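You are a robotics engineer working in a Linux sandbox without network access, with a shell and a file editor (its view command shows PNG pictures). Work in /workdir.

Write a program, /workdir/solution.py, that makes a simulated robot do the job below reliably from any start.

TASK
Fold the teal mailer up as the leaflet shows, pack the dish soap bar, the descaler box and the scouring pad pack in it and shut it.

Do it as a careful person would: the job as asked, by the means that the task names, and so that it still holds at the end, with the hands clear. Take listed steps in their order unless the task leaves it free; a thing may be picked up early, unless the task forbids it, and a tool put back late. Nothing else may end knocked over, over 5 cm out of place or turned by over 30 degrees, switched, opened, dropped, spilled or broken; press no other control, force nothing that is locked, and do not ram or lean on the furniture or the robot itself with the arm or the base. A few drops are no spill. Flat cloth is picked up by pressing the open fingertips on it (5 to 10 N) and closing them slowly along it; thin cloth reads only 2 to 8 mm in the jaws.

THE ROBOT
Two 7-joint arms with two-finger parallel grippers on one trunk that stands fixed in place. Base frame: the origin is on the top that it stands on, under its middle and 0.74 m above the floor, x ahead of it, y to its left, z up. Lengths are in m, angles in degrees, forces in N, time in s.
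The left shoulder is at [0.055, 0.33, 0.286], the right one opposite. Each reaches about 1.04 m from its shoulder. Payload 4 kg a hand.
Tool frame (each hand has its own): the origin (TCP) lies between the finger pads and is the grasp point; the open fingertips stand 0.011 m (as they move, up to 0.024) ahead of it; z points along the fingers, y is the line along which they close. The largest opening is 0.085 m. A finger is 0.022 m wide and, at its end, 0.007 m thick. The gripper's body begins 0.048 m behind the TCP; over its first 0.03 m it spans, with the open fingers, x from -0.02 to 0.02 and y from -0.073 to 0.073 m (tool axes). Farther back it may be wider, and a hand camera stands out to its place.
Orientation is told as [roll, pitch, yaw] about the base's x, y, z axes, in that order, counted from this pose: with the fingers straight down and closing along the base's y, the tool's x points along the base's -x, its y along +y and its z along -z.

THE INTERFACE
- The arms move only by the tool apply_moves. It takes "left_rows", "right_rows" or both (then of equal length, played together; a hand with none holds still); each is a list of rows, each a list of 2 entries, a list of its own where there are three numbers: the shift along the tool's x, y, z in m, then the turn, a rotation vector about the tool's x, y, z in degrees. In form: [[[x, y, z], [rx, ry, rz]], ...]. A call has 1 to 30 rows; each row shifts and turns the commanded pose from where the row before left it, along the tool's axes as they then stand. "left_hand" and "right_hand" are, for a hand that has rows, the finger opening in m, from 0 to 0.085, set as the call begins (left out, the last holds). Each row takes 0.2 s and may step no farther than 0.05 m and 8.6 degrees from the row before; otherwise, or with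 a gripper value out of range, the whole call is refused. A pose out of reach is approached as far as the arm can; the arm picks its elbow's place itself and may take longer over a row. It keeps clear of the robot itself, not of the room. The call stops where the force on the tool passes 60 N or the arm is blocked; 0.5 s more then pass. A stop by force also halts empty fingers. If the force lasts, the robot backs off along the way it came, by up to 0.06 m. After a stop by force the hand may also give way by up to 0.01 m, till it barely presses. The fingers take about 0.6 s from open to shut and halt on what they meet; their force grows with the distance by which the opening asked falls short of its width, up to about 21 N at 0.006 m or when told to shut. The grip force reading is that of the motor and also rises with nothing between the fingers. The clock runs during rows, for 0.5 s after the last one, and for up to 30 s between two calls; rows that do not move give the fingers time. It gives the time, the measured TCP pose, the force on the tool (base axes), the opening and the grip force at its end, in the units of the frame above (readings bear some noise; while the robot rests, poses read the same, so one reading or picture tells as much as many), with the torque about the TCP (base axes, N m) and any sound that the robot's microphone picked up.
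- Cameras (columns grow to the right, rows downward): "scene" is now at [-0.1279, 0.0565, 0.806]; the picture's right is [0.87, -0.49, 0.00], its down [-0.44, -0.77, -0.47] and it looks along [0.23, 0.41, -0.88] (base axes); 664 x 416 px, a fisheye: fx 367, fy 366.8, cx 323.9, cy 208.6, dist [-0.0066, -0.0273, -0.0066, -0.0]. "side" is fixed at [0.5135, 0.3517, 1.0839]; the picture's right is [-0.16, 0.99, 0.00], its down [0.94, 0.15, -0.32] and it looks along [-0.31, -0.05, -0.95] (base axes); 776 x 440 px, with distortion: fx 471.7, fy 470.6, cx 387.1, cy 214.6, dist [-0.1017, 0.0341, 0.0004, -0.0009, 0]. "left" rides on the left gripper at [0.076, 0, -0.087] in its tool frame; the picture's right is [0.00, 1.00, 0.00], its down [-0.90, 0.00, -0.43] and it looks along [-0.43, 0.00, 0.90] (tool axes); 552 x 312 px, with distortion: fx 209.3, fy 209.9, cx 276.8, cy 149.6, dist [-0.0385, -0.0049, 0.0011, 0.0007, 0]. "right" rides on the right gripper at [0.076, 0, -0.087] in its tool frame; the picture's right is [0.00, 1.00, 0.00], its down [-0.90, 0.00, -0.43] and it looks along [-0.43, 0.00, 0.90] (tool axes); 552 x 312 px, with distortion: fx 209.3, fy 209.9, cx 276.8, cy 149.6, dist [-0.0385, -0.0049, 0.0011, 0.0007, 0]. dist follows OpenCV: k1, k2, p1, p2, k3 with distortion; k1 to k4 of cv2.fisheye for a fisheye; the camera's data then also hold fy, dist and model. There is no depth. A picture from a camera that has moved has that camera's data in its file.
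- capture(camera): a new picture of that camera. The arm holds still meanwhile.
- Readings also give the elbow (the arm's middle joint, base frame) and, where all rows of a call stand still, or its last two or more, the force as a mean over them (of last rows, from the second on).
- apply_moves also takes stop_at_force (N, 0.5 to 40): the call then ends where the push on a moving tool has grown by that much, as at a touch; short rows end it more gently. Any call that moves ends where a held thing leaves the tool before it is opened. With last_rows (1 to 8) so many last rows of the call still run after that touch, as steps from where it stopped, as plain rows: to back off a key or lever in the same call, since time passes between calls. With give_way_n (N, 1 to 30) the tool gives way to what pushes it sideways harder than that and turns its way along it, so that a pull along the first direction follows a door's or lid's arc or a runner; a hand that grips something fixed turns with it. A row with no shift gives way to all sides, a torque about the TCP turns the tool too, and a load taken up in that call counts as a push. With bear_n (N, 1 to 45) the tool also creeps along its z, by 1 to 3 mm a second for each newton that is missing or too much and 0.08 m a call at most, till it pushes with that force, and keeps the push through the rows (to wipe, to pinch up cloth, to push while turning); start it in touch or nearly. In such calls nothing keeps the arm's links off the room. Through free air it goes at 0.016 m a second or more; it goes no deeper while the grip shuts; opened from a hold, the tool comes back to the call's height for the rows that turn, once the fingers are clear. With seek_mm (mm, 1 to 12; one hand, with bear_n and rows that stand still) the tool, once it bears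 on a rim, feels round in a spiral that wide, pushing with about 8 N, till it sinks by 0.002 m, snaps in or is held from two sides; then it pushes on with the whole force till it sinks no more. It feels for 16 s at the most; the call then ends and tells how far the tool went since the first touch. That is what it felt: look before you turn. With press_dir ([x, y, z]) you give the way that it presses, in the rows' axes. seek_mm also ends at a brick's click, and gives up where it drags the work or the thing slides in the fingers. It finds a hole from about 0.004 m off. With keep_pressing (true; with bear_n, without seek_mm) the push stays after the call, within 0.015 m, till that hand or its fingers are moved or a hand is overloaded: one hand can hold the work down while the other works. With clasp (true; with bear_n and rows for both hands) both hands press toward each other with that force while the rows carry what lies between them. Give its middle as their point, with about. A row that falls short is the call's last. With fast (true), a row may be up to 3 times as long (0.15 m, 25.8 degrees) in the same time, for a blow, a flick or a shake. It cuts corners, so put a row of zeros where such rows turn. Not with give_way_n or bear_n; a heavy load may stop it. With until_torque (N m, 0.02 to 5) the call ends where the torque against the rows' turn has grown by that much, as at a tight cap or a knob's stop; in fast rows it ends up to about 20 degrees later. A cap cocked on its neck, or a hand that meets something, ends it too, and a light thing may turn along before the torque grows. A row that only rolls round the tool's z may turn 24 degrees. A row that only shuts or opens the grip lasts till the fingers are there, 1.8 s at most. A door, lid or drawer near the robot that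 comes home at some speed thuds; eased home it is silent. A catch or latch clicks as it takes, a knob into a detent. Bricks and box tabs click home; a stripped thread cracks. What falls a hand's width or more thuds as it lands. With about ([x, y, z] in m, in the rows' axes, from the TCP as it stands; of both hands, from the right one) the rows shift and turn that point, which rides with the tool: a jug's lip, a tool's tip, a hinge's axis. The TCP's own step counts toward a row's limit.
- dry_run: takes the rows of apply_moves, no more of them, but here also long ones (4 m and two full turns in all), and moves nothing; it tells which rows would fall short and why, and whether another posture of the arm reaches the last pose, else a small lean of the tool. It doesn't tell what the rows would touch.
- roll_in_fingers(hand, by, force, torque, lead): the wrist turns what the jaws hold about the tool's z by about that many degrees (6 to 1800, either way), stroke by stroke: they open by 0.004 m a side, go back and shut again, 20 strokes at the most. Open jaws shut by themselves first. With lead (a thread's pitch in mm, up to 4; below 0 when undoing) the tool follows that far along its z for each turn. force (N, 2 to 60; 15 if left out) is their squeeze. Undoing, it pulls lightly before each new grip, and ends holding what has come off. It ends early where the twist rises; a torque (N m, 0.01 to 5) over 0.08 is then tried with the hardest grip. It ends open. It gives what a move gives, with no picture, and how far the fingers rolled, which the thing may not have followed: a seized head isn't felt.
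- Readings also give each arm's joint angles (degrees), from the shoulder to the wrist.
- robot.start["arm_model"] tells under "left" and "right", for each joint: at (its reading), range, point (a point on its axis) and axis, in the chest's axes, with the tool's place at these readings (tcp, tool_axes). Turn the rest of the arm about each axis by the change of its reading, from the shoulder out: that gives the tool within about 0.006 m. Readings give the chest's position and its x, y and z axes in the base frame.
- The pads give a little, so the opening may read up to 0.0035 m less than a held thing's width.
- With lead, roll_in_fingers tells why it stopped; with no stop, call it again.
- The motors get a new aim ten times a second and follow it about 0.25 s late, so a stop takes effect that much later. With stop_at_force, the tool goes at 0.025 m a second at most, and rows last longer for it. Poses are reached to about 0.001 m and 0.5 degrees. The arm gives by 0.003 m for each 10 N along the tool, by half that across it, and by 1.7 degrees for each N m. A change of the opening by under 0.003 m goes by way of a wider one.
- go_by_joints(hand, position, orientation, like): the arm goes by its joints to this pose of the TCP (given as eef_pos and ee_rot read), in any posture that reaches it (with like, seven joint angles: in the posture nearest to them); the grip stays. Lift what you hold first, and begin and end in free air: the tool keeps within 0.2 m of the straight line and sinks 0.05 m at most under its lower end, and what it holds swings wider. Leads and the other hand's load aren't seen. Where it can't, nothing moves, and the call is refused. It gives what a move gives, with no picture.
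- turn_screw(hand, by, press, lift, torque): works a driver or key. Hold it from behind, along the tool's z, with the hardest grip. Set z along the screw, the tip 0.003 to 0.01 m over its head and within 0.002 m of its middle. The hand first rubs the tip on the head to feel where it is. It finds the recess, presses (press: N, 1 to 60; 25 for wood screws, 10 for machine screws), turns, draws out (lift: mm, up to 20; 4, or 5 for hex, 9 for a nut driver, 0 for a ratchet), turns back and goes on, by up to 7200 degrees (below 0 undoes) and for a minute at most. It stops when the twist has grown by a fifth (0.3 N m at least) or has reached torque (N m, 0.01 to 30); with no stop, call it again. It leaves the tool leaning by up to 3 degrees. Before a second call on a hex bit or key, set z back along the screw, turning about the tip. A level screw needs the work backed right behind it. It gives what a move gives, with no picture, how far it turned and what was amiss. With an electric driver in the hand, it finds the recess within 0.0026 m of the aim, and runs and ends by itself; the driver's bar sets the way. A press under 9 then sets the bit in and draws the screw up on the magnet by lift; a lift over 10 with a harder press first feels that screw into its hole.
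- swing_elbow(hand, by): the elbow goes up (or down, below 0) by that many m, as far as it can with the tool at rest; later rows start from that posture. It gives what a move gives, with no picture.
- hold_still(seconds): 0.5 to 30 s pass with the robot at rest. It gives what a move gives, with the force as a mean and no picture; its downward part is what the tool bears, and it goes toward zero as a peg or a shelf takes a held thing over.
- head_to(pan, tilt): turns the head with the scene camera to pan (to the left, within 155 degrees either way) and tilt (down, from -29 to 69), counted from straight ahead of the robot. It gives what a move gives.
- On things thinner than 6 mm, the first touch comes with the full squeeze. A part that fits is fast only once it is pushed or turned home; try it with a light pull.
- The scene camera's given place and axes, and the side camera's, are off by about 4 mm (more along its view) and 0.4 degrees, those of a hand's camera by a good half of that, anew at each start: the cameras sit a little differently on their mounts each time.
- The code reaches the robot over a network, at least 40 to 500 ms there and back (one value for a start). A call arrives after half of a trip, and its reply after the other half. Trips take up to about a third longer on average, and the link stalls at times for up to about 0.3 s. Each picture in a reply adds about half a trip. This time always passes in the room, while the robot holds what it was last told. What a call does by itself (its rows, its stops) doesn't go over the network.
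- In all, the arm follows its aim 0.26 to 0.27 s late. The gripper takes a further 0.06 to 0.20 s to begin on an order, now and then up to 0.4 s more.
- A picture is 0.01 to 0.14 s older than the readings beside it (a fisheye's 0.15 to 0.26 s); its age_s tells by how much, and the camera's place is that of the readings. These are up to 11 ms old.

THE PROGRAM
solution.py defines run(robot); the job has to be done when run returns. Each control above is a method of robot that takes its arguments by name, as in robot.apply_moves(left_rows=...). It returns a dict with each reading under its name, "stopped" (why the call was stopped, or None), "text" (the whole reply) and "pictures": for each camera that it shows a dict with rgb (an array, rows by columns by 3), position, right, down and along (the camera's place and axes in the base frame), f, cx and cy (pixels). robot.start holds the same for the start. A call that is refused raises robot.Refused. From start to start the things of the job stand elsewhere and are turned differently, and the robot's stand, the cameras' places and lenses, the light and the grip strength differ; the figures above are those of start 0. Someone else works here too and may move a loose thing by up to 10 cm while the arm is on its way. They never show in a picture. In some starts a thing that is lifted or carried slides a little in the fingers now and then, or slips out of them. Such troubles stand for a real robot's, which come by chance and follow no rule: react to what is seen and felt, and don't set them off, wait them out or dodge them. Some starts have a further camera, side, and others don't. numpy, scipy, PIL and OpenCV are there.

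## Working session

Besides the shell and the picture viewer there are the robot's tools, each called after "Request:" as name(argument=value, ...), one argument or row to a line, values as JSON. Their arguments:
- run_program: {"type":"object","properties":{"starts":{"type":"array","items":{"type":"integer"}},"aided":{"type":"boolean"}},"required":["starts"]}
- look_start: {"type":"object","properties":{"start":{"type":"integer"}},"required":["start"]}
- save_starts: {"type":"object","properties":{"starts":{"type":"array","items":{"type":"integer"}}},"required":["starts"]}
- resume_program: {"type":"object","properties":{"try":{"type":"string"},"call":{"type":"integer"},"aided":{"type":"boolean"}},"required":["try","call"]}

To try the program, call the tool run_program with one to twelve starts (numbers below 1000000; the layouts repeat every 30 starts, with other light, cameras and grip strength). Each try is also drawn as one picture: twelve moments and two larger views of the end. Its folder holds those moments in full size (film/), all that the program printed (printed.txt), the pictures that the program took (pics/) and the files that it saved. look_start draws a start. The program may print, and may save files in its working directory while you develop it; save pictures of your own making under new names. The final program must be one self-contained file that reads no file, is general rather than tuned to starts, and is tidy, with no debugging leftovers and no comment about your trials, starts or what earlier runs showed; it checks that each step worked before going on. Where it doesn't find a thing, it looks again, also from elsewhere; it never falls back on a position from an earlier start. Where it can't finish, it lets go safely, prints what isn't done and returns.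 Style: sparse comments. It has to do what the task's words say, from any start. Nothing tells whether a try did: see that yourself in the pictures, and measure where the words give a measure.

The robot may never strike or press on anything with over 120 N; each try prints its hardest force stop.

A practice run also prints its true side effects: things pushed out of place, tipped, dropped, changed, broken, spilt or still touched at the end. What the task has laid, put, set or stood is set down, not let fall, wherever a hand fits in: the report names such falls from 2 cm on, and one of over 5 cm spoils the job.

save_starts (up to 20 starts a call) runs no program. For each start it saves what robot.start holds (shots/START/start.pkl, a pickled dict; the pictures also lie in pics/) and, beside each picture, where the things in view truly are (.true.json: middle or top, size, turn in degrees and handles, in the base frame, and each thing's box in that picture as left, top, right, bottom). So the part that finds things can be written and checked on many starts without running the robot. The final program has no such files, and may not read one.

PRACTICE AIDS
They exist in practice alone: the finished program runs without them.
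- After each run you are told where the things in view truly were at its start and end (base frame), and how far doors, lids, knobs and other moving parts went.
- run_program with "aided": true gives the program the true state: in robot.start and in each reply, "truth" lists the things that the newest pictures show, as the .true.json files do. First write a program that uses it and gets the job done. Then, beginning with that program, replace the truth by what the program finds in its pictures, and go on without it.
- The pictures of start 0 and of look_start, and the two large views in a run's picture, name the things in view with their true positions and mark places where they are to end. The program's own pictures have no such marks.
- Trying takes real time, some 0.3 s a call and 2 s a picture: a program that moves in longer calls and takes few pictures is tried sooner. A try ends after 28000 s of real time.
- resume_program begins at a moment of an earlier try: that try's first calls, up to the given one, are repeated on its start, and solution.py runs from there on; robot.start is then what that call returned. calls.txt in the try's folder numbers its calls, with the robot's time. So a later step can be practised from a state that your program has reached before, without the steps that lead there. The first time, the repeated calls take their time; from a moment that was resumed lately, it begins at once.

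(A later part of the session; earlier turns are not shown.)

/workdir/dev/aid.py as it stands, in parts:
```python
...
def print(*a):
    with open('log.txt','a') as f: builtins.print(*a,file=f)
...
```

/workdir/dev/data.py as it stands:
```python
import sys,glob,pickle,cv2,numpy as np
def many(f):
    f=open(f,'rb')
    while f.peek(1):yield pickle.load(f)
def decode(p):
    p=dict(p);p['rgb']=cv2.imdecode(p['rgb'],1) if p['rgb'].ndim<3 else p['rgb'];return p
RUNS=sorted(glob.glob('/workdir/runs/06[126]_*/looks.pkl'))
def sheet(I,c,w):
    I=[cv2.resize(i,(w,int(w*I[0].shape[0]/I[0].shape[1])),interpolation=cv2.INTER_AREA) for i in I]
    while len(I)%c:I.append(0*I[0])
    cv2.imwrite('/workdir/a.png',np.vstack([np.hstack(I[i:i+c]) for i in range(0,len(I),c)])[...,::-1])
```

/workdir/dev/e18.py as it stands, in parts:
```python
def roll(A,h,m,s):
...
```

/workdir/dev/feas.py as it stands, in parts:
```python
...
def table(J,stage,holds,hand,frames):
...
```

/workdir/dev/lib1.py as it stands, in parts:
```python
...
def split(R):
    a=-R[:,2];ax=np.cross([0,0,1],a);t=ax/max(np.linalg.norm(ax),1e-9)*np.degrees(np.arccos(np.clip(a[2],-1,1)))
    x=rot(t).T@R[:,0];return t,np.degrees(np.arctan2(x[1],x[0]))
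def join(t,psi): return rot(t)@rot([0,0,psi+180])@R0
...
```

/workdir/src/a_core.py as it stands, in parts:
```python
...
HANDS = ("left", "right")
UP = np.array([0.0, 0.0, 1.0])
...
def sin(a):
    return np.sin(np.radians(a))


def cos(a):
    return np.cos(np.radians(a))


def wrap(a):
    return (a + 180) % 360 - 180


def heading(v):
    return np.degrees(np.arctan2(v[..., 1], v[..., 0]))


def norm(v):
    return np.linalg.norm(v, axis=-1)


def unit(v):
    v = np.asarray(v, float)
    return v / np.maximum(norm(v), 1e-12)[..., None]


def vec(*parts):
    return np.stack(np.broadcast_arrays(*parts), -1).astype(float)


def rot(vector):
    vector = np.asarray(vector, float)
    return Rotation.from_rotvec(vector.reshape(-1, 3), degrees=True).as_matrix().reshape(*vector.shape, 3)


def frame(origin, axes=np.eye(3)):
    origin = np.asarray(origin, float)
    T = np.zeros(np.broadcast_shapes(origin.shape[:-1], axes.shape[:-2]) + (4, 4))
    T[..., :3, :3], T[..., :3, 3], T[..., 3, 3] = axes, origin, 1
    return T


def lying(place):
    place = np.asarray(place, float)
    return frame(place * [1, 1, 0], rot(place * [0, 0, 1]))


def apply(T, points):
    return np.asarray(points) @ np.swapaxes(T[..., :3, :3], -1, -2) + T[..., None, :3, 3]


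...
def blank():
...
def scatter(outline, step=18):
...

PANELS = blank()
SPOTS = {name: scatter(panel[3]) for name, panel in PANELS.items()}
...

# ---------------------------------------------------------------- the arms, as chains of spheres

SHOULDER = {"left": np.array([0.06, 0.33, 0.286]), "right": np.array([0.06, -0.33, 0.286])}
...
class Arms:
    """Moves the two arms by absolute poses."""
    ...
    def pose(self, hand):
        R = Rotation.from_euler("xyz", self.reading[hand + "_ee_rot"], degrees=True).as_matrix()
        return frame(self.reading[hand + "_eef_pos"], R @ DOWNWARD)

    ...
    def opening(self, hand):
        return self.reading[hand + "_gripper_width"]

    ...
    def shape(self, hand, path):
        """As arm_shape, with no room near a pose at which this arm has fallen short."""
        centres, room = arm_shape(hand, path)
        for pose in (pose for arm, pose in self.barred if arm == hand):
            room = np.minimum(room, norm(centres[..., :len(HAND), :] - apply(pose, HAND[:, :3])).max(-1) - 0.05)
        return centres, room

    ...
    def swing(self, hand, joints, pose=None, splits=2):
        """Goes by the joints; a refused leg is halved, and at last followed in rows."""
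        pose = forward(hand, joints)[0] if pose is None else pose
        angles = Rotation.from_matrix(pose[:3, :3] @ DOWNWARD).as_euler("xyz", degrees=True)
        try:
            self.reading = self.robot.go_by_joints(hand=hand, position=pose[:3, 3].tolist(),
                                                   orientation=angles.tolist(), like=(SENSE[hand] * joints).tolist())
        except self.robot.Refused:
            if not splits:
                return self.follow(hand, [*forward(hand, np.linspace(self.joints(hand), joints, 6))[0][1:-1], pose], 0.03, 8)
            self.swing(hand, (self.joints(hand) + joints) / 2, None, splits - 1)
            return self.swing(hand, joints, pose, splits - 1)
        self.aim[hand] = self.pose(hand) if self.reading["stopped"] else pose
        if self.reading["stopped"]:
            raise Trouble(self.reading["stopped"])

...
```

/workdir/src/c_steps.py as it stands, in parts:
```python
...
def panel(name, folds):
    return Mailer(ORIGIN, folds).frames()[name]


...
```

View /workdir/a.png

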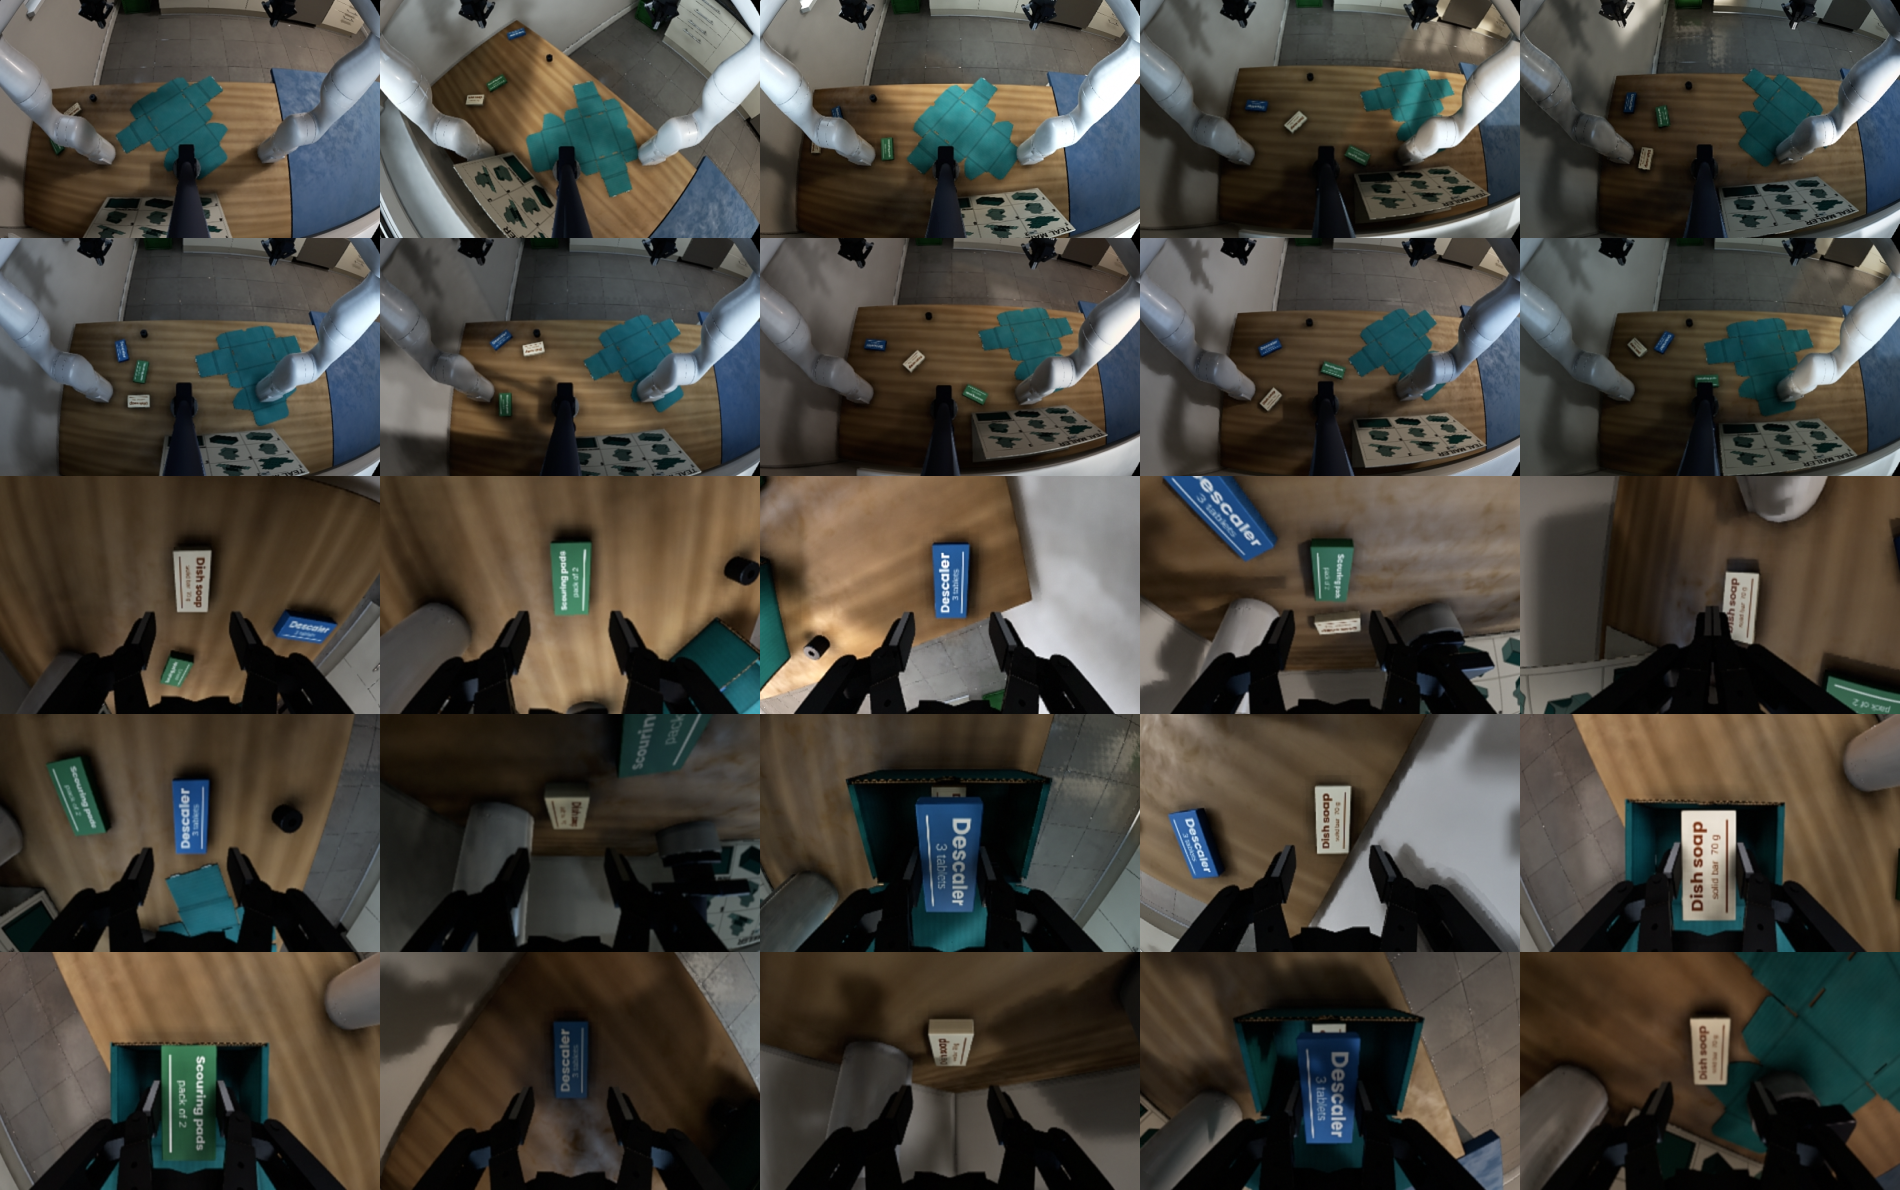

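```bash
cd /workdir; python3 - <<'E'
p='src/a_core.py';s=open(p).read()
a=s.index('PANELS = blank()');b=s.index('# ---------------------------------------------------------------- the arms')
s=s[:a]+'''def rim(corners):
    return np.linspace(corners, np.roll(corners, -1, 0), 24 // len(corners), False, axis=1).reshape(24, -1)


PANELS = blank()
SPOTS = {name: scatter(panel[3]) for name, panel in PANELS.items()}
HINGES, AXES = (np.array([(*panel[i], 0) for panel in PANELS.values()]) for i in (1, 2))
RIMS = np.array([vec(*rim(panel[3]).T, 0) for panel in PANELS.values()]) / 1000


class Mailer:
    """Where the mailer lies, how far each crease is bent, and the angle and slack to expect of it."""

    def __init__(self, place, folds=None, expected=None):
        self.place = np.array(place, float)
        self.folds, self.expected = dict.fromkeys(PANELS, 0.0) | (folds or {}), expected or {}
        self.frame = lying(self.place)
        self.axes = self.frame[:3, :3]

    def bent(self, folds, slack=5):
        return Mailer(self.place, self.folds | folds, self.expected | {name: (folds[name], slack) for name in folds})

    def moved(self, place):
        return Mailer(place, self.folds, self.expected)

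    def at(self, u, v, z):
        return self.frame[:3, 3] + self.axes @ [u, v, z] / 1000

    def local(self, point):
        return (point - self.frame[:3, 3]) @ self.axes * 1000

    def frames(self):
        frames = {None: self.frame @ frame(0.0015 * UP)}
        bends = frame(HINGES / 1000, rot(AXES * [[self.folds[name]] for name in PANELS])) @ frame(-HINGES / 1000)
        for name, bend in zip(PANELS, bends):
            frames[name] = frames[PANELS[name][0]] @ bend
        return frames

    def faces(self, eye):
        frames = np.array([*self.frames().values()][1:])
        facing = np.sign(((eye - frames[:, :3, 3]) * frames[:, :3, 2]).sum(-1))
        return apply(frames, RIMS + 0.0015 * facing[:, None, None] * UP)

    def cloud(self, names=PANELS, above=0.008):
        frames = self.frames()
        points = np.vstack([apply(frames[n], vec(*SPOTS[n].T, 0) / 1000) for n in names])
        return points[points[:, 2] > above]

    def distance(self, place):
        return norm((self.place - place)[..., :2]) + 0.002 * np.abs(wrap(self.place[2] - place[..., 2]))


GOODS = {"dish soap bar": (0.085, 0.046, 0.017), "descaler box": (0.095, 0.045, 0.016), "scouring pad pack": (0.09, 0.048, 0.016)}
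SQUARE = [(-0.5, -0.5), (0.5, -0.5), (0.5, 0.5), (-0.5, 0.5)]
BLOCK = np.array([rim([(*a, 1) for a in SQUARE])]
                 + [rim([(*a, 0), (*b, 0), (*b, 1), (*a, 1)]) for a, b in zip(SQUARE, np.roll(SQUARE, 1, 0))])


class Thing:
    """A block that lies on the table."""

    def __init__(self, place, size):
        self.place, self.size, self.frame = np.array(place, float), np.array(size, float), lying(place)

    def moved(self, place):
        return Thing(place, self.size)

    def faces(self, eye):
        return apply(self.frame, BLOCK * self.size)

    def cloud(self):
        spots = vec(*np.meshgrid(np.linspace(-0.5, 0.5, 9), np.linspace(-0.5, 0.5, 5), [0.1, 1])).reshape(-1, 3)
        return apply(self.frame, spots * self.size)


'''+s[b:]
open(p,'w').write(s)
E
cat > src/a_sight.py <<'E'


# ---------------------------------------------------------------- seeing

def hiding_spheres(arms, camera):
    """Spheres that hold every part of the robot which may get between a camera and the table."""
    spheres = [np.linspace((0, 0, 0.04, 0.05), (0.04, 0, 0.08, 0.03), 2), np.linspace((-0.025, 0, 0.08, 0.028), (-0.075, 0, 0.6, 0.028), 20)]
    for hand in HANDS:
        arm, half = arms.spheres(hand), arms.opening(hand) / 2
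        finger = np.vstack([np.linspace((0, half + 0.004, 0.014, 0.014), (0, half + 0.008, -0.014, 0.016), 3),
                            np.linspace((0, half + 0.018, -0.028, 0.021), (0, 0.045, -0.06, 0.028), 3)])
        spheres += [vec(*apply(arms.pose(hand), finger[:, :3] * [1, s, 1]).T, finger[:, 3]) for s in (1, -1)]
        spheres += [arm[[2, 3, 6]] if hand == camera else arm[2:] + [0, 0, 0, 0.01],
                    np.linspace(arm[-1], (*SHOULDER[hand], 0.055), 5), np.linspace((*SHOULDER[hand], 0.055), (*SHOULDER[hand][:2], 0.02, 0.05), 7)]
    return np.vstack(spheres)


class View:
    """A picture, with its camera and the pixels that the robot may hide."""

    def __init__(self, picture, mount, spheres):
        self.picture, self.shape = picture, picture["rgb"].shape[:2]
        self.given = frame(picture["position"], np.transpose([picture[axis] for axis in ("right", "down", "along")]))
        self.pose = self.given @ mount
        self.eye = self.pose[:3, 3]
        towards = spheres[:, :3] - self.eye
        across = unit(np.cross(towards, self.pose[:3, 0] + 0.01))
        turn = np.arange(0, 360, 30)[:, None, None]
        discs = spheres[:, :3] + spheres[:, 3:] * (across * cos(turn) + np.cross(unit(towards), across) * sin(turn))
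        self.hidden = self.draw(discs.swapaxes(0, 1)[towards @ self.pose[:3, 2] > 0]) > 0

    def project(self, points):
        picture, inside = self.picture, (points - self.pose[:3, 3]) @ self.pose[:3, :3]
        k, way = picture["dist"], unit(inside[..., :2])
        angle = np.minimum(np.arctan2(norm(inside[..., :2]), inside[..., 2]), 1.35)[..., None]
        if picture["model"] == "fisheye":
            spot = way * angle * np.polyval([*k[::-1], 1], angle ** 2)
        else:
            square = np.minimum(np.tan(angle), 1.6) ** 2
            spot = way * np.tan(angle) * np.polyval([k[1], k[0], 1], square)
            spot += square * (2 * way * (way @ [k[3], k[2]])[..., None] + [k[3], k[2]])
        return spot * [picture["f"], picture["fy"]] + [picture["cx"], picture["cy"]]

    def draw(self, faces):
        return filled(self.project(faces), self.shape)


def filled(polygons, shape):
    image = np.zeros(shape, np.uint8)
    for polygon in np.round(16 * polygons).astype(np.int32):
        cv2.fillPoly(image, [polygon], 255, shift=4)
    return image
E
cat >> dev/data.py <<'E'
import types
G={};exec(compile(''.join(open(f).read() for f in sorted(glob.glob('/workdir/src/*.py'))),'src','exec'),G);globals().update({k:v for k,v in G.items() if k[:2]!='__'})
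np.set_printoptions(suppress=True,legacy='1.25',linewidth=170)
NAMES={'front wall':'front','back wall':'back','lid':'lid','tuck flap':'tuck'}
for s_,w_ in((1,'right'),(-1,'left')):
    for a_,b_ in(('front ear',)*2,('back ear',)*2,('lid wing','wing'),('outer wall','side'),('wall top','top'),('inner wall','inner')): NAMES[w_+' '+a_]=(b_,s_)
short=lambda n:n[:2] if isinstance(n,str) else ''.join(w[0] for w in n[0].split())+'+-'[n[1]<0]
def true(l):
    T=l['truth'];m=T['teal mailer'];return Mailer([*m['centre'][:2],m['yaw']],{n:T['teal mailer '+k]['now'] for k,n in NAMES.items() if 'teal mailer '+k in T})
def things(l):return {k:Thing([*t['centre'][:2],t.get('yaw',0)],t['size']) for k,t in l['truth'].items() if (k in GOODS or k=='union nut') and k not in l['packed']}
class Replay:
    class Refused(Exception):pass
    def __init__(s,l):s.l=l;s.start=l['reading']
    def capture(s,camera):return dict(s.start,pictures={camera:decode(s.l['pics'][camera])})
def views(l):
    A=Arms(Replay(l));return {c:View(decode(p),np.eye(4),hiding_spheres(A,c)) for c,p in l['pics'].items()}
def paint(v,*things,hid=True):
    im=(255*(v.picture['rgb']/255.)**.6).astype(np.uint8);im=cv2.resize(im,None,fx=2,fy=2)
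    if hid:cv2.drawContours(im,[2*c for c in cv2.findContours(v.hidden.astype(np.uint8),1,1)[0]],-1,(255,0,255),1)
    for t,c in zip(things,[(255,255,0),(255,0,0)]+[(0,255,0)]*9):cv2.polylines(im,list(np.round(16*(2*v.project(t.faces(v.eye))+.5)).astype(np.int32)),True,c,1,16,4)
    return im
E
cat > /tmp/q.py <<'E'
import sys;sys.path.insert(0,'/workdir/dev')
from data import *
I=[];rng=np.random.default_rng(1)
for f in RUNS[-12::3]:
    L=list(many(f))
    for i in rng.choice(len(L)-2,2):
        l=L[i+2];I+=[paint(v,true(l)) for v in views(l).values()][:3]
sheet(I[:12],3,630)
E
python3 /tmp/q.py
```

```text
Traceback (most recent call last):
  File "/tmp/q.py", line 2, in <module>
    from data import *
  File "/workdir/dev/data.py", line 13, in <module>
    G={};exec(compile(''.join(open(f).read() for f in sorted(glob.glob('/workdir/src/*.py'))),'src','exec'),G);globals().update({k:v for k,v in G.items() if k[:2]!='__'})
         ~~~~^^^^^^^^^^^^^^^^^^^^^^^^^^^^^^^^^^^^^^^^^^^^^^^^^^^^^^^^^^^^^^^^^^^^^^^^^^^^^^^^^^^^^^^^^^^^^^^^^
  File "src", line 150, in <module>
  File "src", line 144, in rim
ValueError: cannot reshape array of size 40 into shape (24,newaxis)
```

View /workdir/a.png

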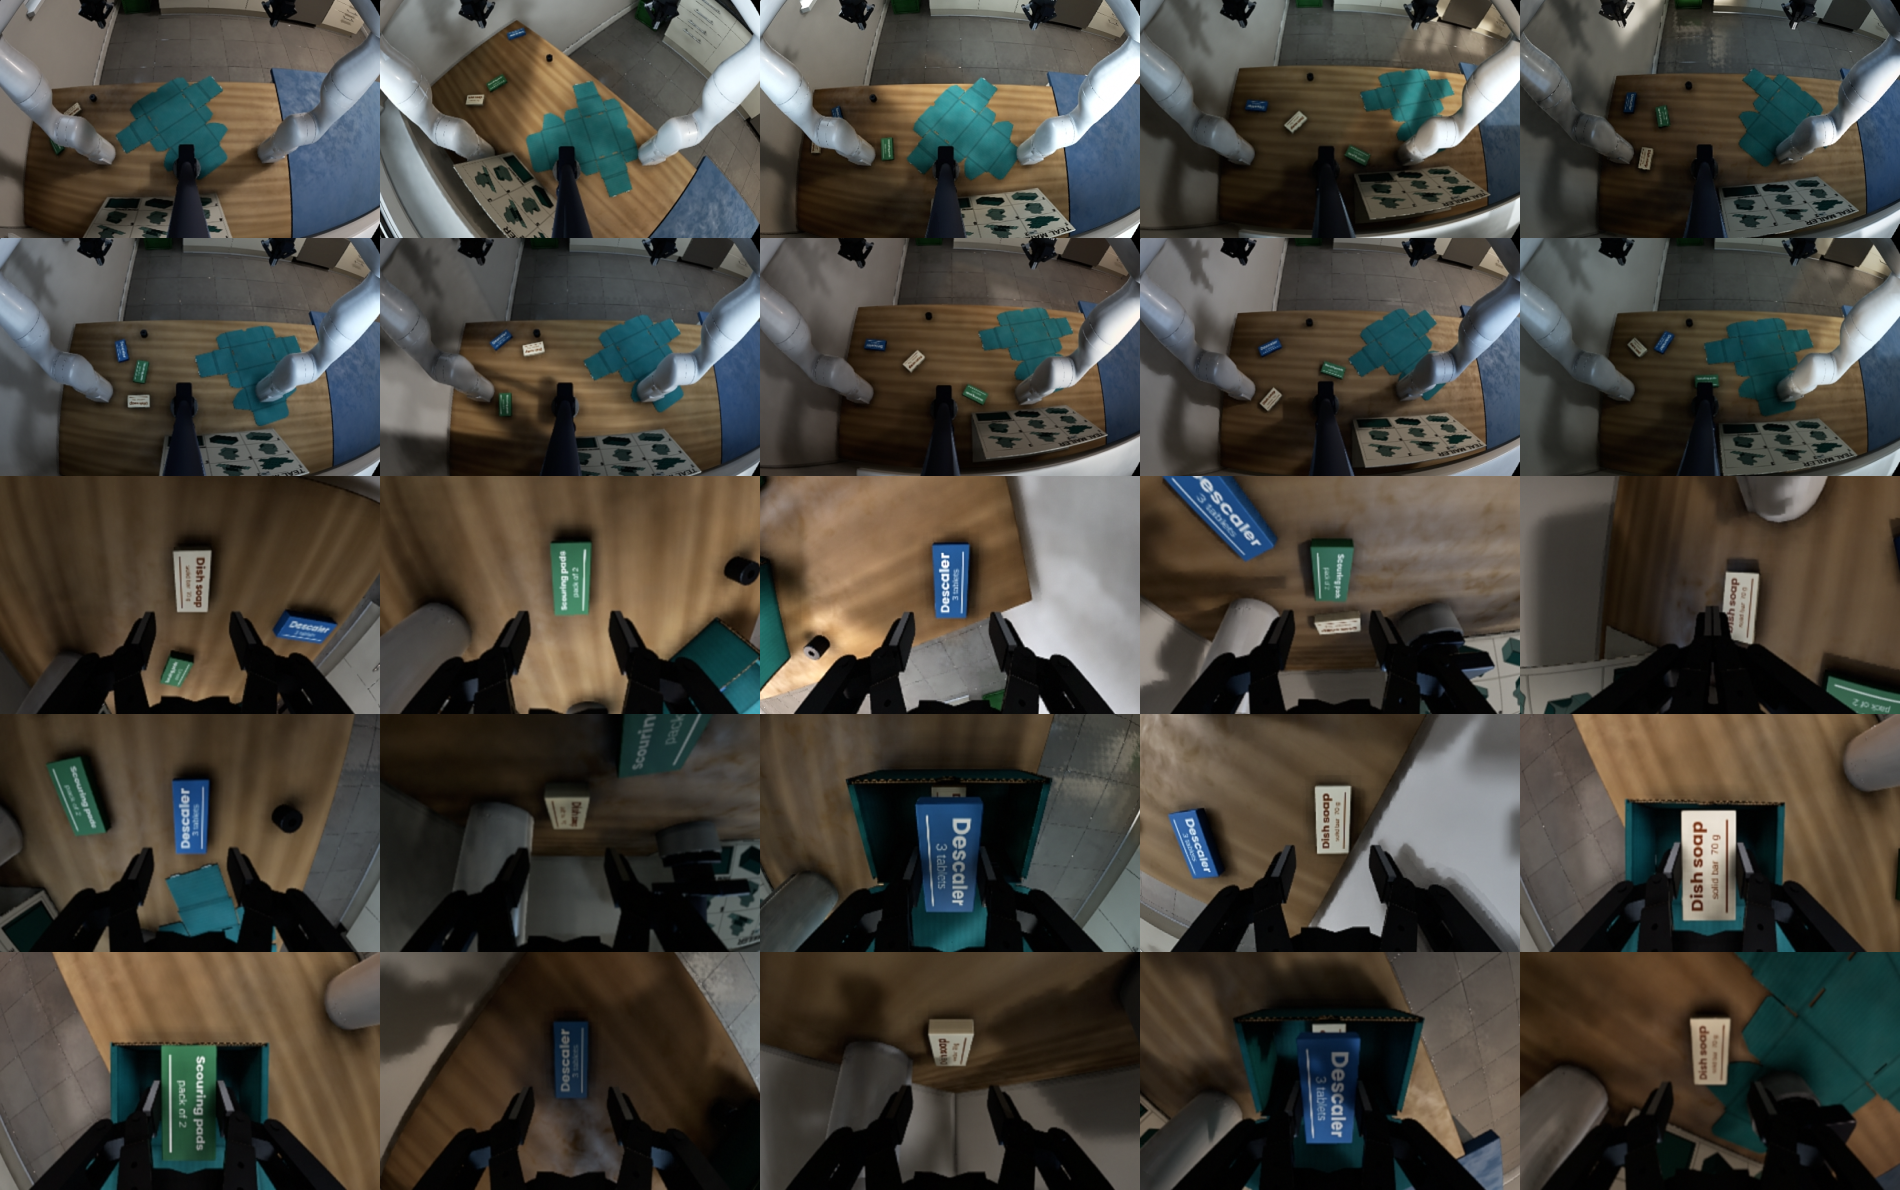

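```bash
cd /workdir; python3 - <<'E'
p='src/a_core.py';s=open(p).read()
s=s.replace("    return np.linspace(corners, np.roll(corners, -1, 0), 24 // len(corners), False, axis=1).reshape(24, -1)","    points = np.vstack(np.linspace(corners, np.roll(corners, -1, 0), 24 // len(corners), False, axis=1))\n    return points[np.arange(24).clip(0, len(points) - 1)]")
open(p,'w').write(s)
E
python3 /tmp/q.py && echo ok
```

```text
ok
```

View /workdir/a.png

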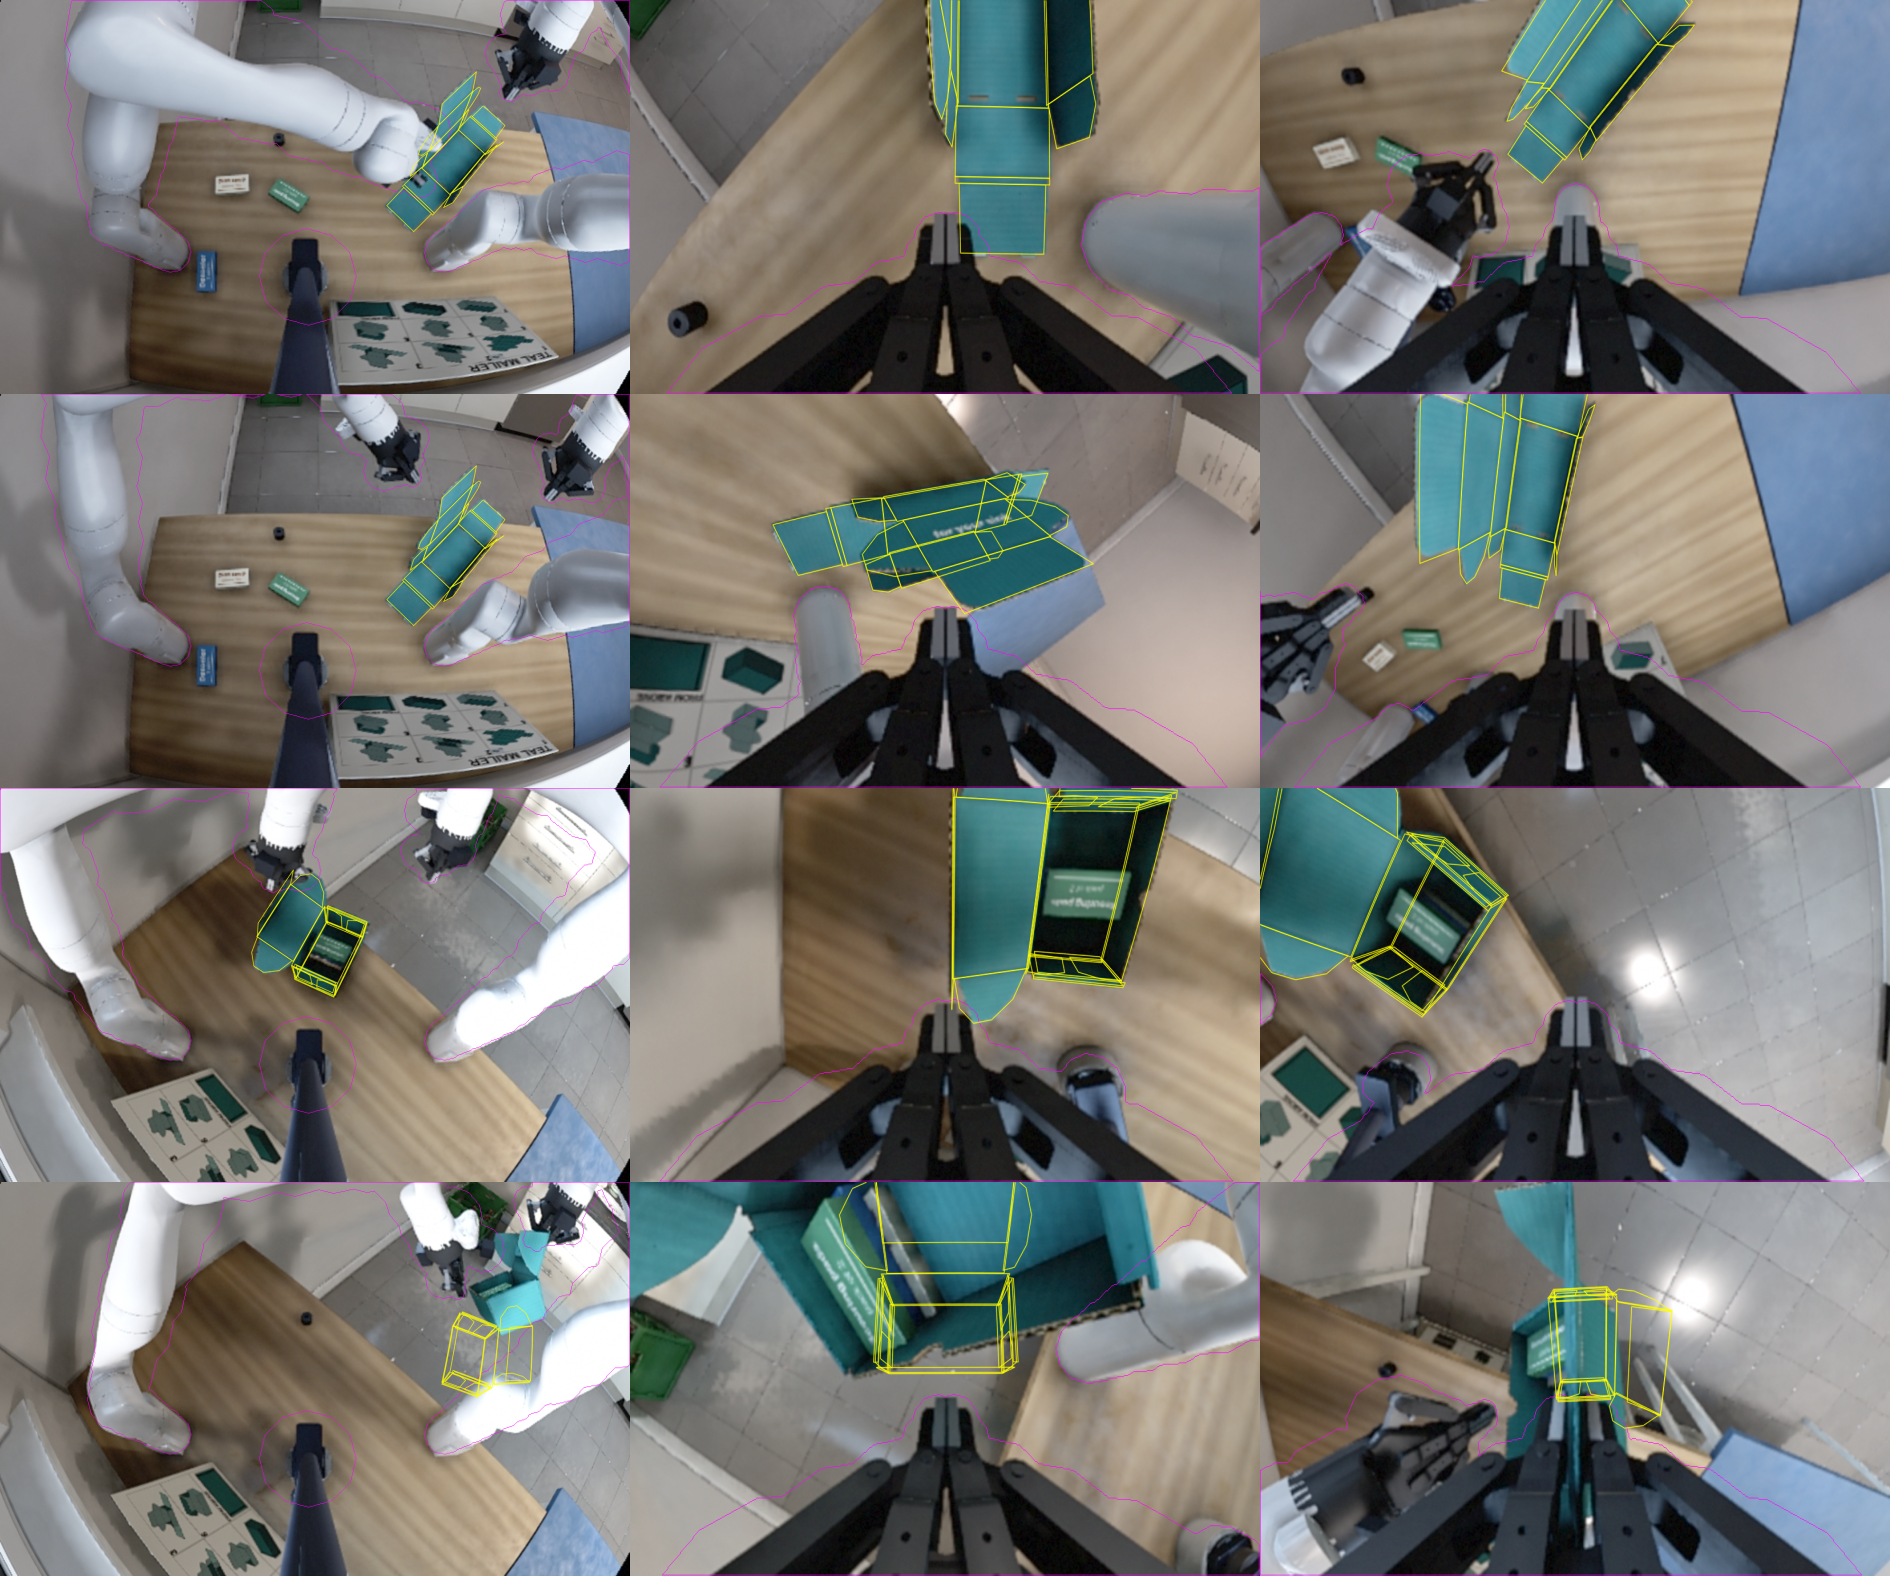

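```bash
cd /workdir; sed -i 's/np.linspace((-0.025, 0, 0.08, 0.028), (-0.075, 0, 0.6, 0.028), 20)/np.linspace((-0.02, 0, 0.08, 0.028), (-0.135, 0, 0.62, 0.022), 20)/' src/a_sight.py
cat > /tmp/q.py <<'E'
import sys;sys.path.insert(0,'/workdir/dev')
from data import *
import collections
S=collections.defaultdict(list);rng=np.random.default_rng(0)
er=lambda m,k:cv2.erode(m,np.ones((k,k)))>0
di=lambda m,k:cv2.dilate(m,np.ones((k,k)))>0
for f in RUNS:
    for i,l in enumerate(many(f)):
        if l['tag'] in('first','held') or (l['tag']=='see' and i%6) or l['truth']['teal mailer']['tilt']>2:continue
        T=things(l);n=T['union nut'].place[:2];d=unit([1,-1 if min(abs(n[0]-x) for x in(.31,.36,.41))>.002 else 0]);t=np.array([-d[1],d[0]])
        tab=Thing([*(n-d*.16-t*.225),heading(t)],(1.16,.44,0))
        for c,v in views(l).items():
            L=np.log(cv2.GaussianBlur(v.picture['rgb'].astype(np.float32),(0,0),.7)+4);F=np.dstack([L[...,0]-L[...,1],L[...,2]-L[...,1],np.exp(L[...,1])-4])
            M=v.draw(true(l).faces(v.eye));free=~v.hidden;allm=M.copy()
            R={'teal':er(M,7)&free&(not l['packed'])}
            for k,t in T.items():m=v.draw(t.faces(0));allm|=m;R[k]=er(m,7)&free&~di(M,9)
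            W=v.draw(tab.faces(0));R['wood']=er(W,5)&free&~di(allm,13)
            R['floor']=er(v.draw(Thing([*(n+d*.25-np.array([-d[1],d[0]])*.3),tab.place[2]],(.9,.3,0)).faces(0)),5)&free&~di(allm,13)
            R['wall']=er(v.draw(Thing([*(n-d*.2+np.array([-d[1],d[0]])*.5),tab.place[2]],(.18,.5,0)).faces(0)),5)&free&~di(allm,13)
            R['top']=er(v.draw(Thing([*(n-d*.2-np.array([-d[1],d[0]])*.95),tab.place[2]],(.18,.5,0)).faces(0)),5)&free&~di(allm,13)
            w=np.median(F[R['wood']],0) if R['wood'].sum()>100 else None
            for k,m in R.items():
                if m.sum()>25 and w is not None:S[k].append(np.r_[np.percentile(F[m],[10,50,90],axis=0).ravel(),w,c=='scene'])
pickle.dump(dict(S),open('/tmp/col.pkl','wb'))
for k,s in S.items():
    s=np.array(s);P=lambda x:np.percentile(x,[2,50,98]).round(2)
    print(k[:8].ljust(8),len(s),'a',P(s[:,0])[0],P(s[:,3]),P(s[:,6])[2],'b',P(s[:,1])[0],P(s[:,4]),P(s[:,7])[2],'G',P(s[:,2])[0].round(),P(s[:,5]).round(),'rel',P(s[:,3]-s[:,9]),P(s[:,4]-s[:,10]),P(s[:,5]/s[:,11]))
E
python3 /tmp/q.py
```

```text
teal     632 a -1.61 [-1.47 -1.09 -0.87] -0.3 b -0.15 [-0.06  0.09  0.18] 0.22 G 5.0 [ 19.  66. 124.] rel [-1.66 -1.28 -1.08] [0.2  0.41 0.51] [0.25 0.88 1.61]
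dish soa 330 a -0.05 [-0.01  0.07  0.14] 0.28 b -0.36 [-0.25 -0.14 -0.06] -0.04 G 30.0 [ 64. 121. 186.] rel [-0.22 -0.15 -0.04] [0.07 0.2  0.3 ] [0.82 1.86 2.84]
scouring 415 a -1.0 [-0.74 -0.57 -0.41] -0.07 b -0.71 [-0.42 -0.27 -0.14] 0.35 G 3.0 [ 35.  75. 130.] rel [-1.01 -0.77 -0.63] [-0.07  0.06  0.21] [0.48 1.14 1.76]
union nu 442 a -0.37 [-0.24 -0.04  0.23] 0.41 b -0.5 [-0.25  0.09  0.27] 0.38 G 1.0 [ 2.  7. 35.] rel [-0.41 -0.26  0.  ] [0.14 0.43 0.57] [0.02 0.11 0.42]
wood     787 a 0.06 [0.11 0.2  0.32] 0.37 b -0.62 [-0.47 -0.32 -0.18] -0.08 G 18.0 [ 41.  74. 134.] rel [0. 0. 0.] [0. 0. 0.] [1. 1. 1.]
floor    745 a -0.15 [-0.08  0.03  0.12] 0.18 b -0.36 [-0.15 -0.04  0.02] 0.07 G 17.0 [ 38.  77. 156.] rel [-0.28 -0.17 -0.06] [0.11 0.29 0.37] [0.44 1.03 2.42]
wall     450 a -0.05 [-0.03  0.04  0.14] 0.16 b -0.19 [-0.16 -0.07  0.03] 0.05 G 21.0 [ 28.  74. 144.] rel [-0.27 -0.17 -0.08] [0.12 0.28 0.39] [0.5  1.04 2.07]
top      476 a -0.44 [-0.41 -0.28 -0.19] -0.14 b 0.14 [0.17 0.28 0.39] 0.42 G 32.0 [ 45.  86. 139.] rel [-0.61 -0.49 -0.38] [0.49 0.61 0.73] [0.61 1.19 2.28]
descaler 349 a -1.1 [-0.86 -0.53 -0.32] 0.17 b -0.13 [0.27 0.4  0.57] 0.72 G 4.0 [ 17.  59. 107.] rel [-1.08 -0.72 -0.54] [0.58 0.73 0.95] [0.23 0.89 1.5 ]
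```

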